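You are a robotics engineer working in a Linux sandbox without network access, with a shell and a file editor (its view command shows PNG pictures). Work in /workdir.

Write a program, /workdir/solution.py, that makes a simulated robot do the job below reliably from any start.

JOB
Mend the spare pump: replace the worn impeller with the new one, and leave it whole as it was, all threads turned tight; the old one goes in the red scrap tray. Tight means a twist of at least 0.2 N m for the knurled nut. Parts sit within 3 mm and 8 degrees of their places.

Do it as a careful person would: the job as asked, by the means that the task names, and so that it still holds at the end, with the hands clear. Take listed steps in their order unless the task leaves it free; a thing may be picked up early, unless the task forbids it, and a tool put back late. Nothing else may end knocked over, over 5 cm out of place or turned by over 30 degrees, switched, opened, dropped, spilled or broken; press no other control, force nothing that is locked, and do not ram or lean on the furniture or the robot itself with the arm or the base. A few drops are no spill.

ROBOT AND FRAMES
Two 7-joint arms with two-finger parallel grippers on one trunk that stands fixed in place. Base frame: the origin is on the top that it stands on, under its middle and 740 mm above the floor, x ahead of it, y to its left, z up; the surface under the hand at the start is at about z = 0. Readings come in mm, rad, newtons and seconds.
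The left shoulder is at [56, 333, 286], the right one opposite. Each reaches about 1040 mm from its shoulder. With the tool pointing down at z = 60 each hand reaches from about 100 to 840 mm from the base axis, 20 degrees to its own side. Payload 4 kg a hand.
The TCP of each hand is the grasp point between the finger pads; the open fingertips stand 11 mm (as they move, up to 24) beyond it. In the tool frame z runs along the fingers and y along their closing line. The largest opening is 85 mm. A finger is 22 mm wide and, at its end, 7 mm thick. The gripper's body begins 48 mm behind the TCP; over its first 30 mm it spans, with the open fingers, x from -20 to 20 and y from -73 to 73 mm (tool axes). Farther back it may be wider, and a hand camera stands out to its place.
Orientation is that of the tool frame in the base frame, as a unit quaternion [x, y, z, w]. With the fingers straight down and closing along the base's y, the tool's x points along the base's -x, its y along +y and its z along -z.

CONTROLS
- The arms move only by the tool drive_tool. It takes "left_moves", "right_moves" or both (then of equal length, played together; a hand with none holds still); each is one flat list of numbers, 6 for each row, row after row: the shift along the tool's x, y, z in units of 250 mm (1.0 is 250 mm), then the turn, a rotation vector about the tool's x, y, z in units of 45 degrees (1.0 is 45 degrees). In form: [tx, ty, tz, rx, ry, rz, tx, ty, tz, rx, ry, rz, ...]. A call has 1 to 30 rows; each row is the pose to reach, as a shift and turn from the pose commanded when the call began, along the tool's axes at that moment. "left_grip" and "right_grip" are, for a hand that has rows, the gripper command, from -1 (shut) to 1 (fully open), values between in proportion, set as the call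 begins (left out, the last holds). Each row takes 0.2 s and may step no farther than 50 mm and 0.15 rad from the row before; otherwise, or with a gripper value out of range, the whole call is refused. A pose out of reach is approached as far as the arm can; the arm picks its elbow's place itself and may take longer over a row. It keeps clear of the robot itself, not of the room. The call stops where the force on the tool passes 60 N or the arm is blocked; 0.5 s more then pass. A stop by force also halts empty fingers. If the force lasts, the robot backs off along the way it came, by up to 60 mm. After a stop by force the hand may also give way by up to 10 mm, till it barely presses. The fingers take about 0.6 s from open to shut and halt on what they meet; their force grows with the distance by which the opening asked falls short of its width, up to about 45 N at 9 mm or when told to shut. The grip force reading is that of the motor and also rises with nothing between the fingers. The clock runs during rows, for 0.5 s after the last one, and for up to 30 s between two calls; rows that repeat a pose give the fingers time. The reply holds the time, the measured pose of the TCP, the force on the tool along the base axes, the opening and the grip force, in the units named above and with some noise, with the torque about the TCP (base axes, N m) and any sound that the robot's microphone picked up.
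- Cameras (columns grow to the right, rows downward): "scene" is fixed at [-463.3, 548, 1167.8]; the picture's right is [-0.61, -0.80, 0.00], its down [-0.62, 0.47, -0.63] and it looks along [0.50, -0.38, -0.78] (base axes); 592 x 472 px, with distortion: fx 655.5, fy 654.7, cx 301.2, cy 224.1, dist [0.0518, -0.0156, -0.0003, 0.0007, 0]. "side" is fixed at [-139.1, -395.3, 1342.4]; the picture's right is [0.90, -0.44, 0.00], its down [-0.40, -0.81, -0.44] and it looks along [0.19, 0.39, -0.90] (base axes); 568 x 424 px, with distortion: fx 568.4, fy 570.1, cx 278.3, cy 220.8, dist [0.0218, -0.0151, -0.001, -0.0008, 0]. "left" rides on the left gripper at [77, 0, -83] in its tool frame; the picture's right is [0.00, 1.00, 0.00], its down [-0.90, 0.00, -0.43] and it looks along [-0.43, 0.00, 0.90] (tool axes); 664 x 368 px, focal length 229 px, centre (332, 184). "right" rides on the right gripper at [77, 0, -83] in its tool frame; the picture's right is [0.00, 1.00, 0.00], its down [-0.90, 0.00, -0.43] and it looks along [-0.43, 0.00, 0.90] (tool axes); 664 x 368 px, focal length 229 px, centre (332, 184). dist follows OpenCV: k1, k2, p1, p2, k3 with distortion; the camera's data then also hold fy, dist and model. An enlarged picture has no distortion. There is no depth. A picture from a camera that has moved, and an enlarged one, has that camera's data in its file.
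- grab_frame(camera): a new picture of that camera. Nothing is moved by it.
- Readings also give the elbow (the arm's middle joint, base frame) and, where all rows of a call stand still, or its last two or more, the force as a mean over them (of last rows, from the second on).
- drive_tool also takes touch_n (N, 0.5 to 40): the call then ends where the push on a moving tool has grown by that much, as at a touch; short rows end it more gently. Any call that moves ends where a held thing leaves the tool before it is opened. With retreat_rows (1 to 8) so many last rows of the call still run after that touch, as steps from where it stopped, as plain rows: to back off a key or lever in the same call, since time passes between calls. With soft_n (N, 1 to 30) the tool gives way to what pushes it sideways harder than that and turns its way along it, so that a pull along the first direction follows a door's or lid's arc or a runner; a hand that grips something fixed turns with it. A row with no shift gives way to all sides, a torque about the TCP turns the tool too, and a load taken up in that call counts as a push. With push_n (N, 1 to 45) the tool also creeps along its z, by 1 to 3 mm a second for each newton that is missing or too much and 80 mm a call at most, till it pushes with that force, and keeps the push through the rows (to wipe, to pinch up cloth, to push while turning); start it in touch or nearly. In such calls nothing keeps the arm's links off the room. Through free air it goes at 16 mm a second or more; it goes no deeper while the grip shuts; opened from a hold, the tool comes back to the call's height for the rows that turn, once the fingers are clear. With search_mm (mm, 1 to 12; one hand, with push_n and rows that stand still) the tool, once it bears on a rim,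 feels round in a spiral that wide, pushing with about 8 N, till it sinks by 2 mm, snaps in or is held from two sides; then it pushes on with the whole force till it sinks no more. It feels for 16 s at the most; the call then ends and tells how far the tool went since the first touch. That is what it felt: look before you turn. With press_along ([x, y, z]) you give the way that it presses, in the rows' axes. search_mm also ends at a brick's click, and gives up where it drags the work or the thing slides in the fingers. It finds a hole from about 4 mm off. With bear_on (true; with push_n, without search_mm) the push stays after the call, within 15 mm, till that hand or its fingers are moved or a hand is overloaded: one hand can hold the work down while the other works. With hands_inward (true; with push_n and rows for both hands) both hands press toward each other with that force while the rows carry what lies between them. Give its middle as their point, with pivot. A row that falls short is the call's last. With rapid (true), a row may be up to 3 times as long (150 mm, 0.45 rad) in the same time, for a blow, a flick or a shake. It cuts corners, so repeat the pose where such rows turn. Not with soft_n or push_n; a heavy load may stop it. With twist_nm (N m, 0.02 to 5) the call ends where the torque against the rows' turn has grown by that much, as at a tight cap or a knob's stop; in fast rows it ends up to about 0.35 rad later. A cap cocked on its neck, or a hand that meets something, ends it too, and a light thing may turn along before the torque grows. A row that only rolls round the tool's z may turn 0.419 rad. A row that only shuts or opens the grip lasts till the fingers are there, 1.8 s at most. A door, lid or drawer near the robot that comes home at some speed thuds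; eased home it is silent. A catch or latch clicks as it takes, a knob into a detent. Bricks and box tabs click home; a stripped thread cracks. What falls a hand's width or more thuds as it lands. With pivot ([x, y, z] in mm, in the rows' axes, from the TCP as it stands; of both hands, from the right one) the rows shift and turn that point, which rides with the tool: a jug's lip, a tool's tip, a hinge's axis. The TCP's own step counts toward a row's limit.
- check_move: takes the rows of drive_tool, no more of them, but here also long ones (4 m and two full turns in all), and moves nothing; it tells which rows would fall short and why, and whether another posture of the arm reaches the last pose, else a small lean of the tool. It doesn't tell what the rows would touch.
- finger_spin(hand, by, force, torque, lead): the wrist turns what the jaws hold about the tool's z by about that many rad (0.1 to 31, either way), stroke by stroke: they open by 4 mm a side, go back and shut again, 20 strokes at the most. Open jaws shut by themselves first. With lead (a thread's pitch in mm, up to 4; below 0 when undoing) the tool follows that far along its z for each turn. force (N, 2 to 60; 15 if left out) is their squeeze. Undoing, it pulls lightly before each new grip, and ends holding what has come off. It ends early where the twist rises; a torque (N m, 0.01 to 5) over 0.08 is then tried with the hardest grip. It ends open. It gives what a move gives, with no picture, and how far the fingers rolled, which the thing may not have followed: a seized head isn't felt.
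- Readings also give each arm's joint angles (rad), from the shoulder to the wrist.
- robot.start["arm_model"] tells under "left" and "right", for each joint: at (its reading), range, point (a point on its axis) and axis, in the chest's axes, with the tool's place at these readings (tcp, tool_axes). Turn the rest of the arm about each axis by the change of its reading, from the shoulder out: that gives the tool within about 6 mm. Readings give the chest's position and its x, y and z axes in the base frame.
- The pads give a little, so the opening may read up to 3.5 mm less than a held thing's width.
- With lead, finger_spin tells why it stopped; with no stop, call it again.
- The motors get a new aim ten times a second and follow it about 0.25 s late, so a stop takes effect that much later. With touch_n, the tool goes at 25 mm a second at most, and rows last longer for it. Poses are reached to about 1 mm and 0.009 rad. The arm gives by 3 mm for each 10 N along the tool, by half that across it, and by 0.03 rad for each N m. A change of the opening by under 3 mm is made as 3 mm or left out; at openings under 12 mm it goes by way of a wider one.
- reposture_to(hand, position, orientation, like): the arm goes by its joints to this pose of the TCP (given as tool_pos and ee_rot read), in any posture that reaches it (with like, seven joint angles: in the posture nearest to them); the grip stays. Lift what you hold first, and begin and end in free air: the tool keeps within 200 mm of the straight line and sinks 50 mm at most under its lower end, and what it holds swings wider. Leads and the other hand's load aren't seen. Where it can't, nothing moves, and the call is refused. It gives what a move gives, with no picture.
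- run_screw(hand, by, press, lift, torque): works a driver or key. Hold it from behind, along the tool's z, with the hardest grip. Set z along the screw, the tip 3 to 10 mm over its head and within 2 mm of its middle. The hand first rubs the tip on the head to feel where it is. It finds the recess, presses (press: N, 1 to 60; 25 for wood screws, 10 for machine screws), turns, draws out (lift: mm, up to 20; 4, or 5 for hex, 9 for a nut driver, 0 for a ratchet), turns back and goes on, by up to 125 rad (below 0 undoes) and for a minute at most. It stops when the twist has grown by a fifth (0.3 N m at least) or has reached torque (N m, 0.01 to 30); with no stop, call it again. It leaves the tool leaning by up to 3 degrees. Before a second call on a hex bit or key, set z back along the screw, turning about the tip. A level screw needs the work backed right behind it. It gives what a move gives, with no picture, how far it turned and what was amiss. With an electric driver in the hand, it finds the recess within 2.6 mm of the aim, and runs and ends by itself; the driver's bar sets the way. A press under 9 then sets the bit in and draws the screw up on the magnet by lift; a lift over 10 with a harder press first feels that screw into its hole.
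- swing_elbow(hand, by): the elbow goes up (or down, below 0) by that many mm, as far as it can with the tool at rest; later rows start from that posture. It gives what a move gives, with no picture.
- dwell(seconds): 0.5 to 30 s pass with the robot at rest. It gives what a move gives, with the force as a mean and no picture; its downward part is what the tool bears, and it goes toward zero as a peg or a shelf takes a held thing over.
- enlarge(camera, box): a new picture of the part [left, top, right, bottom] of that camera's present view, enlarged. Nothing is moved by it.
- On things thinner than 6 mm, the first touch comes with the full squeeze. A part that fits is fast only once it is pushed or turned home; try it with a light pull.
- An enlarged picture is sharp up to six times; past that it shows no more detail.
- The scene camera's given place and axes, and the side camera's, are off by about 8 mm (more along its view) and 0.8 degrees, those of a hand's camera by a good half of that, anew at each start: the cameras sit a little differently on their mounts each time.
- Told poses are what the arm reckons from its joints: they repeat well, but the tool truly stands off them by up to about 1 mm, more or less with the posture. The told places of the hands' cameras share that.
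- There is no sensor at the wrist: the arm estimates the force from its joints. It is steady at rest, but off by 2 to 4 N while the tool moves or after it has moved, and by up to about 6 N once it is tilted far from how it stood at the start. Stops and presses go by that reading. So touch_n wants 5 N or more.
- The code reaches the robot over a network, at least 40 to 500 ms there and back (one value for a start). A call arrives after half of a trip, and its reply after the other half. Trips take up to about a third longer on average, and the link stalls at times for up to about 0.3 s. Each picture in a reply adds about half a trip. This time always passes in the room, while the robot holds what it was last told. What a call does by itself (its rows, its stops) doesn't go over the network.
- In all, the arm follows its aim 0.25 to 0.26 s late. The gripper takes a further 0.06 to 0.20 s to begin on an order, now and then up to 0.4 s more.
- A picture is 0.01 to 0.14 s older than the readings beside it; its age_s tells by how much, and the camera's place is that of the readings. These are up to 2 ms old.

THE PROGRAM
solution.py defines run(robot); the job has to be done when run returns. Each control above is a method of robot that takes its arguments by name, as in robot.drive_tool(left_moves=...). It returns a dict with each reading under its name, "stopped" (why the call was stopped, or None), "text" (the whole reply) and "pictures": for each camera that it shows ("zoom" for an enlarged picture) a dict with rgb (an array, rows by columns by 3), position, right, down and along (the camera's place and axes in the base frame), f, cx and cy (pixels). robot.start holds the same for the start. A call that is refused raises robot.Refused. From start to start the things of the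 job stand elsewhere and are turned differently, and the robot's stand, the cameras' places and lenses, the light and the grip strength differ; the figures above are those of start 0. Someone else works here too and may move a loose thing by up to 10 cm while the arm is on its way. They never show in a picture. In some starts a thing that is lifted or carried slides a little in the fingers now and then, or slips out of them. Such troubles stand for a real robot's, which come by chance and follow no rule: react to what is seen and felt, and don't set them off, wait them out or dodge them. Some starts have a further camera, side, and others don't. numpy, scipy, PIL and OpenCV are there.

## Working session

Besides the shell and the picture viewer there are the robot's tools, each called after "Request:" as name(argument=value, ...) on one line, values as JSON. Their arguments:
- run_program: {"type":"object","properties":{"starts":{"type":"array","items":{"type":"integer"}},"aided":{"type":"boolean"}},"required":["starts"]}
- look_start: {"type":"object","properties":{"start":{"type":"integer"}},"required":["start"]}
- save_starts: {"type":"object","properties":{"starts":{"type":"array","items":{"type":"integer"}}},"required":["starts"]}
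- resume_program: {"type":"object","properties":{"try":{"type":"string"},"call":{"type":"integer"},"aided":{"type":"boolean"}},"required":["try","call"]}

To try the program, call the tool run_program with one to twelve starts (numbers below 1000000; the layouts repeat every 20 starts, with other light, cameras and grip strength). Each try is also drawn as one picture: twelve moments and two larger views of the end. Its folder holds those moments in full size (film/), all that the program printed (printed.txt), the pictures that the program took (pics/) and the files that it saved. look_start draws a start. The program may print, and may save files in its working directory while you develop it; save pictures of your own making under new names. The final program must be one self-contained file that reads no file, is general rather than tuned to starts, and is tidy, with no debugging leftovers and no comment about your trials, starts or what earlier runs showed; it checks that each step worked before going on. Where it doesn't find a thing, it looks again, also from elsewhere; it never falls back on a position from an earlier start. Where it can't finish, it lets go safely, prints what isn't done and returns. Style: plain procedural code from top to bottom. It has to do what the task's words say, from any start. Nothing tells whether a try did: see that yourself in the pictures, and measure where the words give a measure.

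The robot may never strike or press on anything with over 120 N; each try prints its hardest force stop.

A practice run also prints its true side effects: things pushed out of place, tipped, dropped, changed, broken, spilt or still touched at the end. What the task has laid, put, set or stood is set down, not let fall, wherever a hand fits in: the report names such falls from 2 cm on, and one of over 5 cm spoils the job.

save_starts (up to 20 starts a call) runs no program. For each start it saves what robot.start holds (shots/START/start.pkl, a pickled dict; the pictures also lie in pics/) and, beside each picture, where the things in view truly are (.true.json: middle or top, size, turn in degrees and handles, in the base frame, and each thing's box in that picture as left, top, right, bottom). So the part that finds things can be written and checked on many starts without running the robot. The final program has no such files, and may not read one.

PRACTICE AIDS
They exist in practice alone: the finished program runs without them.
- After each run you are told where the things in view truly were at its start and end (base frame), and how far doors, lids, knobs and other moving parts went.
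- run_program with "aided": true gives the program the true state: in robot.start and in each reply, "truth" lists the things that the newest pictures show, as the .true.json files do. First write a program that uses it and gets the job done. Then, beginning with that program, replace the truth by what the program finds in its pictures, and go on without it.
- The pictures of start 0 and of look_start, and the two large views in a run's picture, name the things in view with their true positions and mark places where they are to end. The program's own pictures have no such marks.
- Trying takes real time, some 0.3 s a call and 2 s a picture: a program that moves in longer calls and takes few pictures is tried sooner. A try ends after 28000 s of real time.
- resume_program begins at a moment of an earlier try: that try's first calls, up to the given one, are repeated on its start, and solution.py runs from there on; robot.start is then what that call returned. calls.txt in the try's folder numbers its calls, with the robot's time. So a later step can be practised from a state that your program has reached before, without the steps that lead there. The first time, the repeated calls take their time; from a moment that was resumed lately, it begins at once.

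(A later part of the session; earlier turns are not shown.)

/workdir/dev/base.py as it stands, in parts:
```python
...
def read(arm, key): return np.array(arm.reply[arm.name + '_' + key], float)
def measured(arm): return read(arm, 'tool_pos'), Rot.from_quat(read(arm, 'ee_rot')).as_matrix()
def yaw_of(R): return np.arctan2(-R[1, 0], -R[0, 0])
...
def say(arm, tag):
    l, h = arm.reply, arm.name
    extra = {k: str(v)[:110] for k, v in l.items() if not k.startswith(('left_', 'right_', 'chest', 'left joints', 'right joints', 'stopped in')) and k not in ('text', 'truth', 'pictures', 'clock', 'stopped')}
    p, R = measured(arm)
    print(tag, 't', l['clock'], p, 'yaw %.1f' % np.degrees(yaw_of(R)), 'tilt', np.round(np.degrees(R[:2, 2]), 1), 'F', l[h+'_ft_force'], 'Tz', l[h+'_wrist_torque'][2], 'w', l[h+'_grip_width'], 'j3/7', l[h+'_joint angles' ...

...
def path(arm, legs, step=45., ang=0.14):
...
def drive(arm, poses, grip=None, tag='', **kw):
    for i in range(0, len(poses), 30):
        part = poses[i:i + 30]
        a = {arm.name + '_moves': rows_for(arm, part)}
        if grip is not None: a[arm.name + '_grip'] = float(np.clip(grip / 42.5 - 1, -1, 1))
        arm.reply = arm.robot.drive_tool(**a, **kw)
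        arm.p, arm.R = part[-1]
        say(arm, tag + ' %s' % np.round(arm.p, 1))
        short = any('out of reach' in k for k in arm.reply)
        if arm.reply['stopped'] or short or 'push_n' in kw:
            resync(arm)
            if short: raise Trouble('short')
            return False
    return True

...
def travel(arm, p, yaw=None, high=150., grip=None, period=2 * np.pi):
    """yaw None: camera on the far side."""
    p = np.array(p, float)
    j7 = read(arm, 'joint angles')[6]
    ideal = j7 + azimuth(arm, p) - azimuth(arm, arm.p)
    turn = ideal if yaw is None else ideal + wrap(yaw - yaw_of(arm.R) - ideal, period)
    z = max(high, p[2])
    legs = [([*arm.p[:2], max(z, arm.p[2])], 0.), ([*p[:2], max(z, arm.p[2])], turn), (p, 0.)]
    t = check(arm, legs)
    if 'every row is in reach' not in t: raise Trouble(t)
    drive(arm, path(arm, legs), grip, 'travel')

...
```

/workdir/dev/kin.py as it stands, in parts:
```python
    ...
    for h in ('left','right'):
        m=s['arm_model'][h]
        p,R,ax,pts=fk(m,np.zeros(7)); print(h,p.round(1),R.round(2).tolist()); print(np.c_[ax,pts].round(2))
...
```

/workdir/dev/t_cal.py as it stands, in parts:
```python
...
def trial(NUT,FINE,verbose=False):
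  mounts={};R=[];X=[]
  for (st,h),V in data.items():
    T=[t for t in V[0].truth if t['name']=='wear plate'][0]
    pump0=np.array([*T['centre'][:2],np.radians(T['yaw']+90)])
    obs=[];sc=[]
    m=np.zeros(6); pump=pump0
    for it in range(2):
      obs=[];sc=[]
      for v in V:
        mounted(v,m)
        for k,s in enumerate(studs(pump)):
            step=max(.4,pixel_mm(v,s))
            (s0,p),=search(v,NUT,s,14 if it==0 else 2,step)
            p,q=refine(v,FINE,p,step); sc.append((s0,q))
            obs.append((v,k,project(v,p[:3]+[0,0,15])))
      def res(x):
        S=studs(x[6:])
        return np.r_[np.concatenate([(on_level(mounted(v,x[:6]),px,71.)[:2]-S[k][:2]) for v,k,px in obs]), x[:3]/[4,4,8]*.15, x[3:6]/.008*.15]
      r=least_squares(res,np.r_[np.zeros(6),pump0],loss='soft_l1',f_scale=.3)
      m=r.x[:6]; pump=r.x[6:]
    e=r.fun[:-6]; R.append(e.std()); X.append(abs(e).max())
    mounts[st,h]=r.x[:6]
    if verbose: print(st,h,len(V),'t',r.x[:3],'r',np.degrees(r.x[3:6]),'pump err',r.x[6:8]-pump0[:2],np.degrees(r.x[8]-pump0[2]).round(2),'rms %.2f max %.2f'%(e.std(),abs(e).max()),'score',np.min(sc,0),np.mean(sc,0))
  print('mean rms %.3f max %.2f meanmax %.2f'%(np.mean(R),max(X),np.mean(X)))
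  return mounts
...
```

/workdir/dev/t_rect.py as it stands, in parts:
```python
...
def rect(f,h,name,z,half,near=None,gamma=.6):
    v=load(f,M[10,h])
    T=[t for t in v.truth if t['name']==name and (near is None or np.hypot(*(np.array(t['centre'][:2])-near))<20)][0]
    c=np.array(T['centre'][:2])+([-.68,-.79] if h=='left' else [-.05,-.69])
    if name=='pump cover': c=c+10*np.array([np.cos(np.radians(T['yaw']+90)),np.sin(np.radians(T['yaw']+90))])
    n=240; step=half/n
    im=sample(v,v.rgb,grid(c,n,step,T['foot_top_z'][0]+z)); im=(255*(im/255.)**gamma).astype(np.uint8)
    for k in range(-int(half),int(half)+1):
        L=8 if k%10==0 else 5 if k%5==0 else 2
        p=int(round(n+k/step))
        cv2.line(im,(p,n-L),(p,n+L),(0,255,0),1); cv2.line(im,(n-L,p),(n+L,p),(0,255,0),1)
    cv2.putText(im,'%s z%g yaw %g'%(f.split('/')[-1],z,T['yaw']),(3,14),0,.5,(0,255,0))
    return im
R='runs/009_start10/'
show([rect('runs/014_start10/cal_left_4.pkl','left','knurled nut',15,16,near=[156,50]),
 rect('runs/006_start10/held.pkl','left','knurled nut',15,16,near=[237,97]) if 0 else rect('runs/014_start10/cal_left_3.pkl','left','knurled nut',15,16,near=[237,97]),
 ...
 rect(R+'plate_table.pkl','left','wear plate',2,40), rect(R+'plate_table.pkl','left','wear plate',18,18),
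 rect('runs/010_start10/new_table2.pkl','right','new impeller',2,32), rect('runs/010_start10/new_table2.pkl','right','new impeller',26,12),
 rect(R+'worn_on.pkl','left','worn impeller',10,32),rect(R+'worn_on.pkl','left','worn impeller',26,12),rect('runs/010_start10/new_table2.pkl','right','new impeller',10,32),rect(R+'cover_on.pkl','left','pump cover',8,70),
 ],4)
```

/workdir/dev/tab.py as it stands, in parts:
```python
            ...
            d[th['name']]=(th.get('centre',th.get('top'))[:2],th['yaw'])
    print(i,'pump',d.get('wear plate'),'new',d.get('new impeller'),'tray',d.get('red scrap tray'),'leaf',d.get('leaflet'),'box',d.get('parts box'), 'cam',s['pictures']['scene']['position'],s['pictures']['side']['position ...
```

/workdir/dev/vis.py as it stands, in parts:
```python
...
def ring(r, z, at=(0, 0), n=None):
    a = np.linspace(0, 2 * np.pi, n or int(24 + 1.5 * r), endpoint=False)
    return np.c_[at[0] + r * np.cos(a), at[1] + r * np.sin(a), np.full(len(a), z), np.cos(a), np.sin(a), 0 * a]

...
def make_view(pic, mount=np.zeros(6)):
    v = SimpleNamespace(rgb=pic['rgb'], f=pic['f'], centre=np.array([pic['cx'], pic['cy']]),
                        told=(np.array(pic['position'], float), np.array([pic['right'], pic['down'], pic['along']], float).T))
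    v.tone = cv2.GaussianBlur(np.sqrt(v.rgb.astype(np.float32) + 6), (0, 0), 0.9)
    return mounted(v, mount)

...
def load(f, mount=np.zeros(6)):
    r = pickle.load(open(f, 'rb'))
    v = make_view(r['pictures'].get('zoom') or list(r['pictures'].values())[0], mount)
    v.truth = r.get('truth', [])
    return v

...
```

View /workdir/view/s.png

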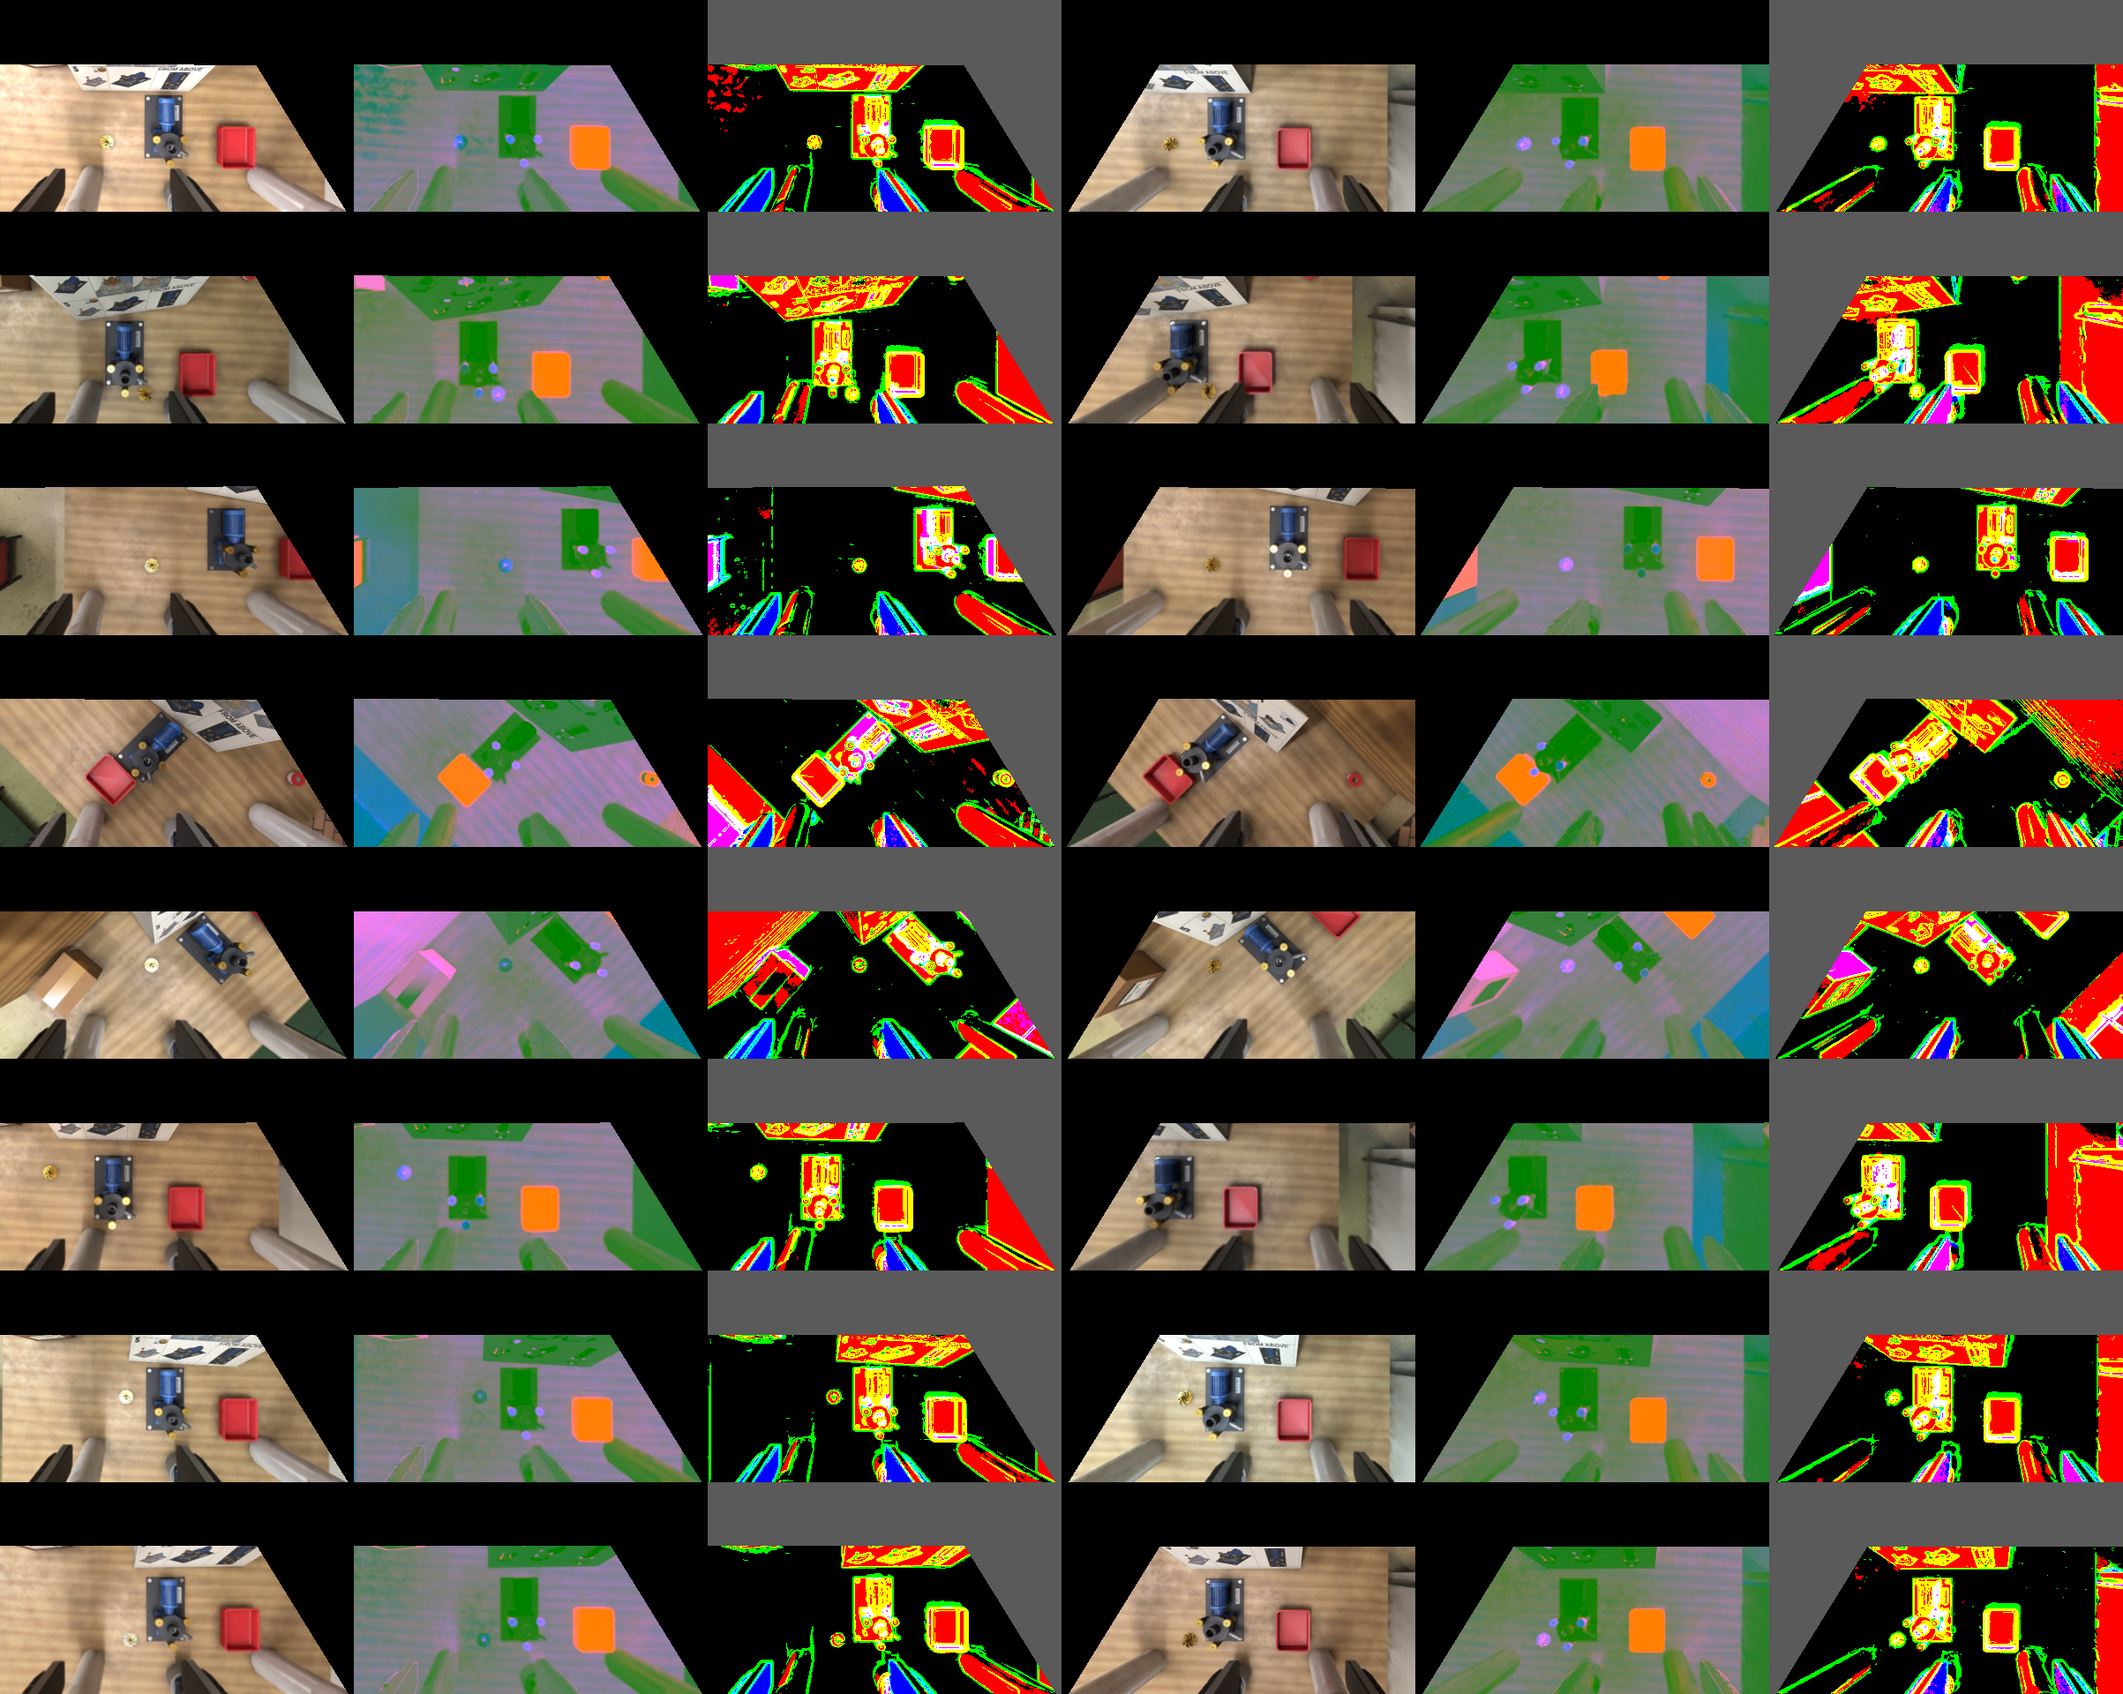

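```bash
cd /workdir
grep -h "^spin" runs/00[4-9]*/printed.txt runs/01[0-3]*/printed.txt | cut -c1-420 | head -14; grep -h "first touch" runs/01[0-1]*/printed.txt | cut -c1-480 | head -5;  sed -n '/^def run/,$p' runs/011_start10/solution.py | head -50
```

```text
spin {'by': -6.28, 'lead': -1.0, 'force': 40, 'torque': 1.0} t 66.2 [237.0, 96.0, 85.8] yaw 179.7 stop None F [0.3, -0.1, 1.2] T [0.03, 0.04, 0.02] w 38.8 0.1 j7 -0.545 {'fingers rolled': -6.283, 'strokes': 4}
spin {'by': -31, 'lead': -1.0, 'force': 20} t 140.9 [237.6, 96.1, 88.0] yaw -11.0 stop None F [0.3, -0.1, 1.1] T [0.07, 0.04, -0.08] w 38.8 0.0 j7 -2.981 {'fingers rolled': -15.533, 'strokes': 6}
spin {'by': -31, 'lead': -1.0, 'force': 20} t 209.6 [237.3, 96.5, 89.8] yaw -1.0 stop None F [0.6, -0.7, 0.0] T [0.07, 0.1, -0.07] w 38.8 0.0 j7 -3.068 {'fingers rolled': -12.741, 'strokes': 5}
spin {'by': -31, 'lead': -1.0, 'force': 20} t 244.3 [237.8, 97.1, 95.8] yaw -1.0 stop it has come off its thread and is still held F [0.6, 1.3, -0.3] T [-0.1, -0.04, -0.17] w 26.0 42.0 j7 -3.011 {'fingers rolled': -6.283, 'strokes': 3}
spin {'by': 12, 'lead': 1.0, 'torque': 0.35, 'force': 15} t 912.9 [237.3  96.3  79.3] yaw 162.1 tilt [-0.5 -0.2] F [1.8, -0.7, -0.4] Tz 0.02 w 38.8 j3/7 -0.323 -1.733 the twist at the wrist rose to the torque asked for {'fingers rolled': '2.897', 'strokes': '3'}
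spin {'by': 3, 'lead': 1.0, 'torque': 0.35, 'force': 15} t 924.7 [237.1  96.4  79.3] yaw 158.2 tilt [-0.5 -0. ] F [2.1, -0.9, -1.3] Tz -0.03 w 38.0 j3/7 -0.295 -1.777 the twist at the wrist rose to the torque asked for {'fingers rolled': '0.017', 'strokes': '2'}
spin {'by': 3, 'lead': 1.0, 'torque': 2.0, 'force': 15} t 942.0 [236.8  96.4  79.5] yaw 106.1 tilt [-0.2 -0. ] F [0.7, 0.9, 1.0] Tz 0.04 w 37.6 j3/7 0.272 -2.246  {'fingers rolled': '3.002', 'strokes': '3'}
go [211.   50.8  87. ] t 610.8 [210.3  50.   71.5] yaw -145.9 tilt [0.2 0.1] F [1.7, -0.6, 2.1] Tz 0.16 w 15.6 j3/7 -0.003 -0.607 stopped in row 3 (right hand): it sank and bears again, or is held fro {'the right tool went since the first touch': '[-0.3, -0.8, -15.6]'}
the right tool went since the first touch: [-0.3, -0.8, -15.6]
def run(robot):
    R = make_arm(robot, 'right')
    C = np.array([210., 50.])
    go(R, grip=30); go(R, [*C, 140])
    zoom(R, [*C, 50], 70, 'new_in')
    Y = np.radians(-150)
    travel(R, [200, -90, 31], Y, grip=45); go(R, grip=0)
    travel(R, [*C, 90], Y)
    go(R, [*C, 70], touch_n=6, step=2); go(R, grip=40)
    travel(R, [330, -80, 43], Y, grip=55); go(R, grip=0)
    travel(R, [*C, 115], Y, high=160)
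    tell(zoom(R, [*C, 80], 110, 'cover_held'), 'cover')
    go(R, [*C, 80], touch_n=6, step=2)
    tell(zoom(R, [*C, 60], 110, 'cover_held'), 'cover', 'plate')
    go(R, grip=50)
    for spot, P, off in (([329, 150], [237, 3.2], [0, 0]), ([329, 200], [237, 96.8], [1.5, 0])):
        travel(R, [*spot, 29], grip=45); go(R, grip=0)
        P = np.array(P) + off
        travel(R, [*P, 140]); go(R, turn=2.4)
        go(R, [*P, 102])
        go(R, [*P, 80], touch_n=6, step=2)
        tell(zoom(R, R.p - [0, 0, 14], 40, 'n'), 'nut', near=P)
        for k in range(10):
            go(R, grip=0)
            poses = [(R.p - [0, 0, 0.8 * i / 13], down(yaw_of(R.R) - 5.0 * i / 13)) for i in range(1, 14)]
            ok = drive(R, poses, tag='do%d' % k, twist_nm=0.3)
            tell(zoom(R, R.p - [0, 0, 14], 40, 'n%d' % k), 'nut', near=P)
            if not ok: return
            go(R, grip=36)
            go(R, turn=5.0)
```

```bash
cd /workdir && cat > dev/core.py <<'EOF'
"""Mend the spare pump: open it, swap the worn impeller for the new one, close it, tighten the nuts.

All things are found with the hand cameras, by fitting their edges to enlarged pictures.
Lengths are in mm and angles in rad. A pose is [x, y, z of the thing's underside, yaw].
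"""
from types import SimpleNamespace as Record

import cv2
import numpy as np
from scipy.ndimage import binary_dilation, binary_opening, distance_transform_edt
from scipy.optimize import least_squares
from scipy.spatial.transform import Rotation

UPPER_ARM, FOREARM, WRIST_TO_TCP, SHOULDER_Z = 420.8, 314.3, 309.5, 285.8
FINGERTIP = 24.0        # how far the nearly shut fingers reach beyond the TCP
CARRY_Z = 138.0         # TCP height at which a held part clears the pump
HIGH_Z = 345.0          # TCP height at which it clears everything on the bench
LEANS = (0.0, -0.17, 0.17, -0.35, 0.35)
STUD_RADIUS, STUD_ANGLES = 54.0, np.radians([60, 180, 300])
PITCH = 1.0
THREAD = 6.0            # a nut's travel from the thread's start to its seat
TIGHT = 0.32            # N m; the job asks for 0.2
TRAY_FLOOR = 4.0
GOOD_FIT = 0.45
CELL = 4.0              # of the bench map
STATIONS = [(330, 220), (330, -220), (540, 330), (540, -330), (180, 100), (180, -100),
            (520, 0), (300, 540), (300, -540)]


class Trouble(Exception):
    """A step can't be done."""


class Slipped(Trouble):
    """The part is no longer in the fingers."""


# ---------------------------------------------------------------- geometry

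def wrap(angle, period=2 * np.pi):
    return (angle + period / 2) % period - period / 2


def spun(yaw):
    return Rotation.from_euler('z', yaw).as_matrix()


def heading(angle):
    return np.array([np.cos(angle), np.sin(angle)])


def apart(points, point):
    """Level distance."""
    return np.linalg.norm(np.asarray(points)[..., :2] - np.asarray(point)[:2], axis=-1)


def grid(centre, n, step, z):
    line = np.arange(-n, n + 1) * step
    x, y = np.meshgrid(line + centre[0], line + centre[1], indexing='ij')
    return np.dstack([x, y, np.full(x.shape, z)])


def placed(edges, pose):
    """Edge points are rows of a position and a level normal."""
    turn = spun(pose[3])
    return np.c_[edges[:, :3] @ turn.T + pose[:3], edges[:, 3:] @ turn.T]


def ring(radius, z, n, centre=(0, 0)):
    normal = heading(np.linspace(0, 2 * np.pi, n, endpoint=False)).T
    return np.c_[centre + radius * normal, np.full(n, z), normal, np.zeros(n)]


def oblong(half_x, half_y, z, n):
    sides = []
    for k, (out, along) in enumerate([(half_x, half_y), (half_y, half_x)] * 2):
        side = [[out, t * along, z, 1, 0, 0] for t in np.linspace(-0.75, 0.75, n)]
        sides.append(placed(np.array(side), [0, 0, 0, k * np.pi / 2]))
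    return np.vstack(sides)


def at_studs(radius, z, n):
    return np.vstack([ring(radius, z, n, STUD_RADIUS * heading(a)) for a in STUD_ANGLES])


def stud_pose(pump, k):
    return np.array([*(pump[:2] + STUD_RADIUS * heading(pump[3] + STUD_ANGLES[k])), NUT.seat, 0])


# Shapes. period: the turn after which it looks the same (0 if round); marks: the radius of
# the edges that show its turn; step: of the search; hold: TCP height over its underside when
# gripped; seat and entry: its underside's height at home in the pump, and just clear of it.
NUT = Record(edges=np.vstack([ring(13, 14.4, 44), ring(3.2, 15, 40)]),
             radius=13, height=15, period=0, marks=0, step=0.4,
             hold=27, width=25.7, opening=38, seat=56, entry=71)
COVER = Record(edges=np.vstack([ring(46, 8, 60), ring(13.6, 36, 40), ring(17.6, 36, 20),
                                at_studs(11.5, 8, 16), at_studs(3.6, 8, 16)]),
               radius=66, height=36, period=2 * np.pi / 3, marks=54, step=1.0,
               hold=38, width=34.8, opening=52, seat=48, entry=72)
PLATE = Record(edges=np.vstack([ring(34, 2, 60), ring(9.1, 18, 40), ring(12.7, 18, 16)]),
               radius=34, height=18, period=0, marks=0, step=0.7,
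               hold=29, width=25.6, opening=42, seat=44, entry=62)
IMPELLER = Record(edges=np.vstack([ring(27, 2, 44), ring(7.5, 25.5, 20), oblong(3.9, 3.9, 26, 10)]),
                  radius=27, height=26, period=np.pi / 2, marks=5, step=0.5,
                  hold=37.5, width=15.8, opening=32, seat=32, entry=52)
PUMP = Record(edges=np.vstack([ring(46, 56, 30), ring(13.6, 84, 20), at_studs(12.7, 70.5, 20)]),
              radius=67, height=84, period=2 * np.pi / 3, marks=54, step=1.5)
TRAY = Record(edges=oblong(74, 59, 29, 16), radius=96, height=30, period=np.pi, marks=70, step=2.0)
MAP = grid((400, 0), 210, CELL, 0.0)[80:340]


# ---------------------------------------------------------------- arm motion

def make_arm(robot, name):
    """p and R are the commanded pose of the TCP; mount corrects the camera's told place."""
    picture = robot.start['pictures'][name]
    foot = np.array(robot.start['arm_model'][name]['point'][0][:2])
    arm = Record(robot=robot, name=name, reply=robot.start, foot=foot, side=np.sign(foot[1]),
                 yaw=0.0, lean=0.0, parked=False, load=None, offset=None,
                 mount=np.zeros(6), pump=None, wood=None)
    resync(arm)
    arm.lens = Record(at=(picture['position'] - arm.p) @ arm.R, axes=arm.R.T @ camera_axes(picture),
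                      f=picture['f'], centre=np.array([picture['cx'], picture['cy']]),
                      size=np.array(picture['rgb'].shape[1::-1]))
    return arm


def reading(arm, key):
    return np.array(arm.reply[f'{arm.name}_{key}'], float)


def measured(arm):
    return reading(arm, 'tool_pos'), Rotation.from_quat(reading(arm, 'ee_rot')).as_matrix()


def measured_yaw(arm):
    across = measured(arm)[1][:, 1]
    return arm.yaw + wrap(np.arctan2(-across[0], across[1]) - arm.yaw)


def resync(arm):
    arm.p, arm.R = measured(arm)
    arm.yaw = measured_yaw(arm)


def tool_axes(yaw, lean=0.0):
    """Fingers down, the camera on the side of -heading(yaw), leaning about the closing line."""
    return spun(yaw) @ Rotation.from_euler('y', lean).as_matrix() @ np.diag([-1.0, 1.0, -1.0])


def bearing(arm, p):
    return np.arctan2(p[1] - arm.foot[1], p[0] - arm.foot[0])


def easy_yaw(arm, p):
    """The yaw with the wrist in the middle of its range."""
    return bearing(arm, p) + np.pi


def reach_limits(z, lean=0.0):
    """Least and greatest distance of the TCP from the arm's foot."""
    up = z + WRIST_TO_TCP * np.cos(lean) - SHOULDER_Z
    return np.sqrt(np.maximum(np.array([252.0, 718.0]) ** 2 - up ** 2, 0)) + WRIST_TO_TCP * np.sin(lean)


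def reaches(arm, points, z, lean=0.0):
    distance = apart(points, arm.foot)
    return (distance > max(reach_limits(z, lean)[0], 120)) & (distance < reach_limits(max(z, CARRY_Z), lean)[1])


def hop(arm, p, yaw, lean=0.0):
    """Go by the joints to a pose, with the elbow straight up."""
    out = apart(p, arm.foot) - WRIST_TO_TCP * np.sin(lean)
    up = p[2] + WRIST_TO_TCP * np.cos(lean) - SHOULDER_Z
    elbow = np.arccos(np.clip((out ** 2 + up ** 2 - UPPER_ARM ** 2 - FOREARM ** 2) / (2 * UPPER_ARM * FOREARM), -1, 1))
    shoulder = np.arctan2(out, up) - np.arctan2(FOREARM * np.sin(elbow), UPPER_ARM + FOREARM * np.cos(elbow))
    like = [-arm.side * bearing(arm, p), shoulder, 0, elbow, 0, np.pi - shoulder - elbow - lean,
            -arm.side * wrap(yaw - easy_yaw(arm, p))]
    p, R = np.array(p[:3], float), tool_axes(yaw, lean)
    arm.reply = arm.robot.reposture_to(hand=arm.name, position=p.tolist(), like=np.array(like).tolist(),
                                       orientation=Rotation.from_matrix(R).as_quat().tolist())
    arm.p, arm.R, arm.yaw, arm.lean, arm.parked = p, R, yaw, lean, False
    if arm.reply['stopped']:
        resync(arm)
        check_load(arm)
        raise Trouble(f'the {arm.name} arm was stopped: {arm.reply["stopped"]}')


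def rows(shift, turn, n):
    return (np.arange(1, n + 1)[:, None] / n * np.r_[shift / 250, turn / (np.pi / 4)]).ravel().tolist()


def can_move(arm, shift, turn=0.0):
    """Whether a shift (base axes) and a turn of the yaw are in reach."""
    moves = rows(np.array(shift) @ arm.R, np.array([0, 0, -turn]), 5)
    return 'every row is in reach' in arm.robot.check_move(**{f'{arm.name}_moves': moves})['text']


def drive(arm, shift, turn, n, **options):
    """Shift and turn in the tool's axes, in n rows. False if the move ended early."""
    arm.reply = arm.robot.drive_tool(**{f'{arm.name}_moves': rows(shift, turn, n)}, **options)
    arm.p, arm.R = arm.p + arm.R @ shift, arm.R @ Rotation.from_rotvec(turn).as_matrix()
    done = not arm.reply['stopped'] and not any('out of reach' in key for key in arm.reply)
    if not done or 'push_n' in options:
        resync(arm)
    check_load(arm)
    return done


def go(arm, p, yaw=None, step=45.0, **options):
    """Move along a straight line."""
    arm.yaw = arm.yaw if yaw is None else arm.yaw + wrap(yaw - arm.yaw)
    shift = (np.array(p[:3]) - arm.p) @ arm.R
    turn = Rotation.from_matrix(arm.R.T @ tool_axes(arm.yaw, arm.lean)).as_rotvec()
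    n = max(min(np.linalg.norm(shift) / step, 29), np.linalg.norm(turn) / 0.14)
    return drive(arm, shift, turn, int(n) + 1, **options)


def go_to_height(arm, z, **options):
    return go(arm, [*arm.p[:2], z], **options)


def settle(arm, p, yaw=None, within=0.4):
    """Move to p and correct by the measured position."""
    go(arm, p, yaw)
    for _ in range(3):
        miss = measured(arm)[0] - p[:3]
        if np.hypot(*miss[:2]) < within and abs(miss[2]) < 1:
            return
        arm.p = measured(arm)[0]
        go(arm, p)


def roll(arm, yaw, rise=0.0, **options):
    """Turn the upright tool to this yaw; returns how far it went."""
    start, turn = arm.yaw, yaw - arm.yaw
    arm.yaw += turn / 2
    if drive(arm, np.array([0, 0, -rise]), np.array([0, 0, -turn]), int(abs(turn) / 0.4) + 1, **options):
        arm.yaw = yaw
    return arm.yaw - start


def set_fingers(arm, width):
    arm.load = None
    drive(arm, np.zeros(3), np.zeros(3), 1, **{f'{arm.name}_grip': width / 42.5 - 1})


def holds(arm, part):
    return abs(reading(arm, 'grip_width') - part.shape.width) < 3


def check_load(arm):
    part = arm.load
    if part and (not holds(arm, part) or 'left the' in (arm.reply['stopped'] or '')):
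        arm.load = None
        part.pose[:3] = [*measured(arm)[0][:2], 0]
        raise Slipped(f'the {part.name} slipped out of the fingers')


# ---------------------------------------------------------------- pictures

def camera_axes(picture):
    return np.array([picture['right'], picture['down'], picture['along']], float).T


def mounted(view, mount):
    at, axes = view.told
    view.at, view.axes = at + axes @ mount[:3], axes @ Rotation.from_rotvec(mount[3:]).as_matrix()
    return view


def project(view, points):
    local = (points - view.at) @ view.axes
    return view.centre + view.f * local[..., :2] / np.maximum(local[..., 2:], 1.0)


def on_level(view, pixel, z):
    ray = view.axes @ np.r_[(pixel - view.centre) / view.f, 1]
    return view.at + ray * (z - view.at[2]) / ray[2]


def sample(view, image, points):
    pixels = (project(view, points) - 0.5).astype(np.float32)
    return cv2.remap(image, pixels[..., 0], pixels[..., 1], cv2.INTER_LINEAR, borderMode=cv2.BORDER_REPLICATE)


def pixel_size(view, point):
    return np.linalg.norm(point[:3] - view.at) / view.f


def look(arm, pose=None, radius=0.0, height=0.0):
    """A picture of the hand's camera, enlarged to an upright cylinder at the pose."""
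    p, R = measured(arm)
    lens, half, middle = arm.lens, arm.lens.size / 2, arm.lens.size / 2
    if pose is not None:
        camera = mounted(Record(told=(p + R @ lens.at, R @ lens.axes), f=lens.f, centre=lens.centre), arm.mount)
        outline = placed(np.vstack([ring(radius, 0, 24), ring(radius, height, 24)]), pose)
        pixels = project(camera, outline[:, :3]).clip(0, lens.size)
        half = half * np.clip((np.ptp(pixels, axis=0) / lens.size).max(), 1 / 6, 1)
        middle = np.clip((pixels.min(0) + pixels.max(0)) / 2, half, lens.size - half)
    box = np.r_[middle - half, middle + half].round().astype(int).tolist()
    picture = arm.robot.enlarge(camera=arm.name, box=box)['pictures']['zoom']
    return make_view(picture, arm.mount, (p, R), reading(arm, 'grip_width'))


def make_view(picture, mount, tool, opening):
    view = Record(rgb=picture['rgb'], f=picture['f'], centre=np.array([picture['cx'], picture['cy']]),
                  told=(np.array(picture['position'], float), camera_axes(picture)), tool=tool, opening=opening)
    view.tone = cv2.GaussianBlur(np.sqrt(view.rgb.astype(np.float32) + 6), (0, 0), 0.9)
    return mounted(view, mount)


def visible(view, points):
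    """Which points are in the picture and not behind a finger."""
    pixels = project(view, points)
    seen = ((pixels > 2) & (pixels < np.array(view.rgb.shape[1::-1]) - 2)).all(-1)
    p, R = view.tool
    eye, ray = (view.at - p) @ R, (points - view.at) @ R
    for x in (11, 0, -11):
        at = eye + ray * np.clip((eye[0] - x) / np.maximum(-ray[..., :1], 1e-3), 0, 1)
        back, out = FINGERTIP + 1 - at[..., 2], np.abs(at[..., 1]) - view.opening / 2
        seen &= ~((np.abs(at[..., 0]) < 12) & (back > 0) & (out > -1) & (out < 9 + 0.6 * back))
    return seen


def edge_field(view, points, step):
    """Edges on a level grid: complex numbers up to size 1, at twice the angle of the normal."""
    blur = 0.6 * step / pixel_size(view, points.mean((0, 1)))
    top = sample(view, cv2.GaussianBlur(view.tone, (0, 0), blur), points)
    slope = (cv2.Scharr(top, -1, 0, 1) + 1j * cv2.Scharr(top, -1, 1, 0)) / 32
    field = (slope * slope).mean(2)
    return (field / (np.abs(field) + 0.015) * visible(view, points)).astype(np.complex64)


def search(view, shape, guess, reach, count=1):
    """The poses within reach of the guess at which the shape's edges match best, and the step."""
    step = max(shape.step, pixel_size(view, guess), reach / 150)
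    n, margin = int(reach / step) + 1, int(shape.radius / step) + 2
    levels = shape.edges[:, 2]
    fields = {z: edge_field(view, grid(guess, n + margin, step, guess[2] + z), step) for z in set(levels)}
    yaws = guess[3] + shape.period * np.linspace(-0.5, 0.5, int(shape.period * shape.marks / step / 1.3) + 2)[1:]
    scores = np.zeros((len(yaws), 2 * n + 1, 2 * n + 1), np.float32)
    for score, yaw in zip(scores, yaws):
        edges = placed(shape.edges, [0, 0, 0, yaw])
        cells = margin + np.round(edges[:, :2] / step).astype(int)
        normals = ((edges[:, 3] - 1j * edges[:, 4]) ** 2).astype(np.complex64)
        for (i, j), z, normal in zip(cells, levels, normals):
            score += (fields[z][i:i + 2 * n + 1, j:j + 2 * n + 1] * normal).real
    best, places, poses = scores.max(0), grid(guess, n, step, guess[2]), []
    for _ in range(count):
        i, j = np.unravel_index(best.argmax(), best.shape)
        poses.append(np.array([*places[i, j], yaws[scores[:, i, j].argmax()]]))
        best[apart(places, places[i, j]) < shape.radius] = -np.inf
    return poses, step


def refine(view, shape, start, step, free_height=False):
    """Pull the pose onto the nearest edges. Also gives the share of its edges that were met."""
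    pose, pixel = start, pixel_size(view, start)
    stiffness = np.array([0.01, 0.01, 0.05 if free_height else 100, 0.1])
    for window in (1.5 * step + 2 * pixel, step + 2 * pixel, 0.3 + 1.5 * pixel, 0.2 + 1.5 * pixel):
        seen = visible(view, placed(shape.edges, pose)[:, :3])
        if seen.mean() < 0.3:
            return pose, 0.0
        edges = placed(shape.edges[seen], pose)
        offsets = np.linspace(-1.5, 1.5, 41)
        normals = edges[:, None, 3:]
        probes = edges[:, None, :3] + window * offsets[:, None] * normals
        slope = np.linalg.norm(sample(view, view.tone, probes + 0.7 * pixel * normals)
                               - sample(view, view.tone, probes - 0.7 * pixel * normals), axis=2)
        peaks = np.pad(slope[:, 1:-1] * (slope[:, 1:-1] >= np.maximum(slope[:, :-2], slope[:, 2:])), ((0, 0), (1, 1)))
        chosen = np.arange(len(edges)), (np.sqrt(peaks) * np.exp(-offsets ** 2 / 2)).argmax(1)
        weight = peaks[chosen] / (peaks[chosen] + 0.2)
        rays = (probes[chosen] - view.at) / (probes[chosen][:, 2:] - view.at[2])

        def gaps(trial):
            model = placed(shape.edges[seen], trial)
            return ((view.at + rays * (model[:, 2:3] - view.at[2]) - model[:, :3]) * model[:, 3:]).sum(1)

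        pose = least_squares(lambda trial: np.r_[gaps(trial) * weight, (trial - start) * stiffness],
                             pose, loss='cauchy', f_scale=window / 4).x
    return pose, float((weight * (np.abs(gaps(pose)) < 0.25 + 0.8 * pixel)).mean())


def fit(view, shape, guess, reach, free_height=False):
    (pose,), step = search(view, shape, guess, reach)
    return refine(view, shape, pose, step, free_height)


def tint(rgb, wood):
    """Lightness, redness and yellowness against the bench top."""
    ratio = np.log((rgb + 8.0) / (wood + 8.0))
    return ratio.mean(-1), ratio[..., 0] - ratio[..., 1], ratio[..., 1] - ratio[..., 2]


def wood_colour(view):
    """The commonest colour under the camera."""
    points = grid(view.tool[0], 50, 5.0, 0.0)
    rgb = sample(view, cv2.blur(view.rgb, (3, 3)), points)[visible(view, points)][::7].astype(float)
    hues = np.c_[tint(rgb, np.zeros(3))[1:]]
    alike = np.linalg.norm(hues[:, None] - hues, axis=2) < 0.07
    return np.median(rgb[alike[alike.sum(1).argmax()]], axis=0)


def tint_at(arm, view, point, radius):
    rgb = sample(view, view.rgb, grid(point, 8, radius / 12, point[2])).reshape(-1, 3)
    return tint(np.median(rgb, axis=0), arm.wood)


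def colour_of(arm, view, shape, pose):
    light, red, yellow = tint_at(arm, view, pose[:3] + [0, 0, shape.edges[0, 2]], shape.edges[0, 0])
    if red > 0.2 and red > yellow:
        return 'red'
    return 'brass' if yellow + light > -0.2 else 'dull'


def measure(arm, thing, guess, reach=6.0, free_height=False):
    """The thing's pose from a close picture of the guessed place, or None if it isn't there."""
    shape = thing.shape
    view = look(arm, guess, shape.radius + reach, shape.height)
    pose, score = fit(view, shape, guess, reach, free_height)
    if score < GOOD_FIT or thing.colour not in (None, colour_of(arm, view, shape, pose)):
        return None
    return pose


# ---------------------------------------------------------------- the bench

def room(job, points, but=None):
    """Distance from the known things."""
    gaps = [apart(points, thing.pose) - thing.shape.radius
            for thing in job.things if thing.pose is not None and thing is not but]
    if job.pump.pose is not None:
        x, y, _ = np.moveaxis((points - job.pump.pose[:3]) @ spun(job.pump.pose[3]), -1, 0)
        gaps.append(np.hypot(np.maximum(np.abs(x - 60) - 130, 0), np.maximum(np.abs(y) - 68, 0)))
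    return np.min(gaps + [np.full(points.shape[:-1], 1000.0)], axis=0)


def robot_room(job, points):
    """Distance from the arms' feet and the post between them."""
    return np.min([apart(points, foot) for foot in [(0, 0)] + [arm.foot for arm in job.arms]], axis=0) - 55


def update_map(job, arm, view):
    """Note where the bench top is bare; right under the hand the new picture alone counts."""
    top = sample(view, cv2.GaussianBlur(view.rgb.astype(np.float32), (0, 0), 0.8), MAP)
    light, red, yellow = tint(top, arm.wood)
    slope = np.sqrt(sum(cv2.Scharr(np.log(top + 8), -1, i, 1 - i) ** 2 for i in (0, 1)).mean(2)) / 32
    marked = (np.hypot(red / 0.14, yellow / 0.25) > 1) | (slope > 0.08) | (light < -1.2)
    marked = binary_opening(binary_dilation(marked, iterations=1), np.ones((4, 4)))
    seen = visible(view, MAP) & (apart(MAP, view.at) < 600)
    job.bare[seen & (apart(MAP, view.tool[0]) < 150)] = False
    job.bare |= seen & ~binary_dilation(marked, iterations=2)
    update_clearance(job)


def update_clearance(job):
    """Whatever is neither bare nor a known thing nor the robot's own ground may be tall."""
    job.bare |= room(job, MAP) < 35
    tall = binary_opening(~job.bare & (MAP[..., 0] > 130), np.ones((4, 4)))
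    job.clearance = distance_transform_edt(~tall) * CELL


def clearance(job, points):
    cells = np.round((np.asarray(points)[..., :2] - MAP[0, 0, :2]) / CELL).astype(int)
    cells = cells.clip(0, np.array(job.clearance.shape) - 1)
    return job.clearance[cells[..., 0], cells[..., 1]]


def high_over(arm, p):
    distance = np.clip(apart(p, arm.foot), 180, reach_limits(HIGH_Z)[1])
    return np.array([*(arm.foot + distance * heading(bearing(arm, p))), HIGH_Z])


def low_way_is_clear(job, arm, p):
    share = np.linspace(0, 1, 25)
    distance, angle, z = (a + share * (b - a) for a, b in zip(
        *[(apart(end, arm.foot), bearing(arm, end), end[2]) for end in (arm.p, p)]))
    gaps = clearance(job, arm.foot + (distance * heading(angle)).T)
    low = z < HIGH_Z - 20
    ends = [gaps[k] - 10 for k in (0, -1) if low[k]]
    return (gaps[low] >= max(min([115] + ends), 50)).all()


def travel(job, arm, p, yaw=None, lean=0.0):
    """Go to a pose at carrying height or above, over the top of whatever is in the way."""
    for other in job.arms:
        if other is not arm and not other.parked:
            park(job, other)
    yaw = easy_yaw(arm, p) if yaw is None else yaw
    if arm.p[2] < CARRY_Z - 5:
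        go_to_height(arm, CARRY_Z)
    if apart(p, arm.p) > 40 and not low_way_is_clear(job, arm, p):
        if arm.p[2] < HIGH_Z - 5:
            hop(arm, high_over(arm, arm.p), arm.yaw, arm.lean)
        if p[2] < HIGH_Z - 5:
            hop(arm, high_over(arm, p), yaw, lean)
    hop(arm, p, yaw, lean)


def park(job, arm):
    """Put the hand high up at its own side."""
    if arm.p[2] < CARRY_Z - 5:
        go_to_height(arm, CARRY_Z)
    if arm.p[2] < HIGH_Z - 5:
        hop(arm, high_over(arm, arm.p), arm.yaw, arm.lean)
    place = [*(arm.foot + 250 * heading(arm.side * np.pi / 3)), 450]
    hop(arm, place, easy_yaw(arm, place))
    arm.parked = True


def overview(job, arm, p, yaw=None):
    """Look down on a place from high up."""
    travel(job, arm, high_over(arm, p), yaw)
    view = look(arm)
    if arm.wood is None:
        arm.wood = wood_colour(view)
    update_map(job, arm, view)
    return view


def recognise(job, arm, thing, view, centre, reach):
    """Try the likeliest places in a wide picture, each with a close one."""
    others = [other.pose for other in job.things if other is not thing and other.pose is not None
              and other.shape is thing.shape]
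    yaw = 0.0 if thing.pose is None else thing.pose[3]
    guesses, step = search(view, thing.shape, np.array([*centre[:2], 0, yaw]), reach, count=4)
    for guess in guesses:
        if any(apart(guess, other) < 10 for other in others):
            continue
        pose = measure(arm, thing, guess, 3 + 2 * step, free_height=arm.pump is None)
        if pose is not None and abs(pose[2]) < 25:
            thing.pose = np.array([*pose[:2], 0, pose[3]])
            if thing is job.pump:
                face_motor(arm, view, thing.pose)
            update_clearance(job)
            return True
    return False


def face_motor(arm, view, pose):
    """Of the pump's three alike-looking turns, take the one that has the blue motor ahead."""
    yaws = pose[3] + PUMP.period * np.arange(3)
    pose[3] = min(yaws, key=lambda yaw: sum(tint_at(arm, view, [*(pose[:2] + 125 * heading(yaw)), 55], 30)))


def find(job, thing):
    """Look for a thing from above: round its last place, then all over the bench."""
    stations = [(p, 0.0) for p in STATIONS[2:] + STATIONS[:2]]
    if thing.pose is not None:
        stations.sort(key=lambda station: apart(station[0], thing.pose))
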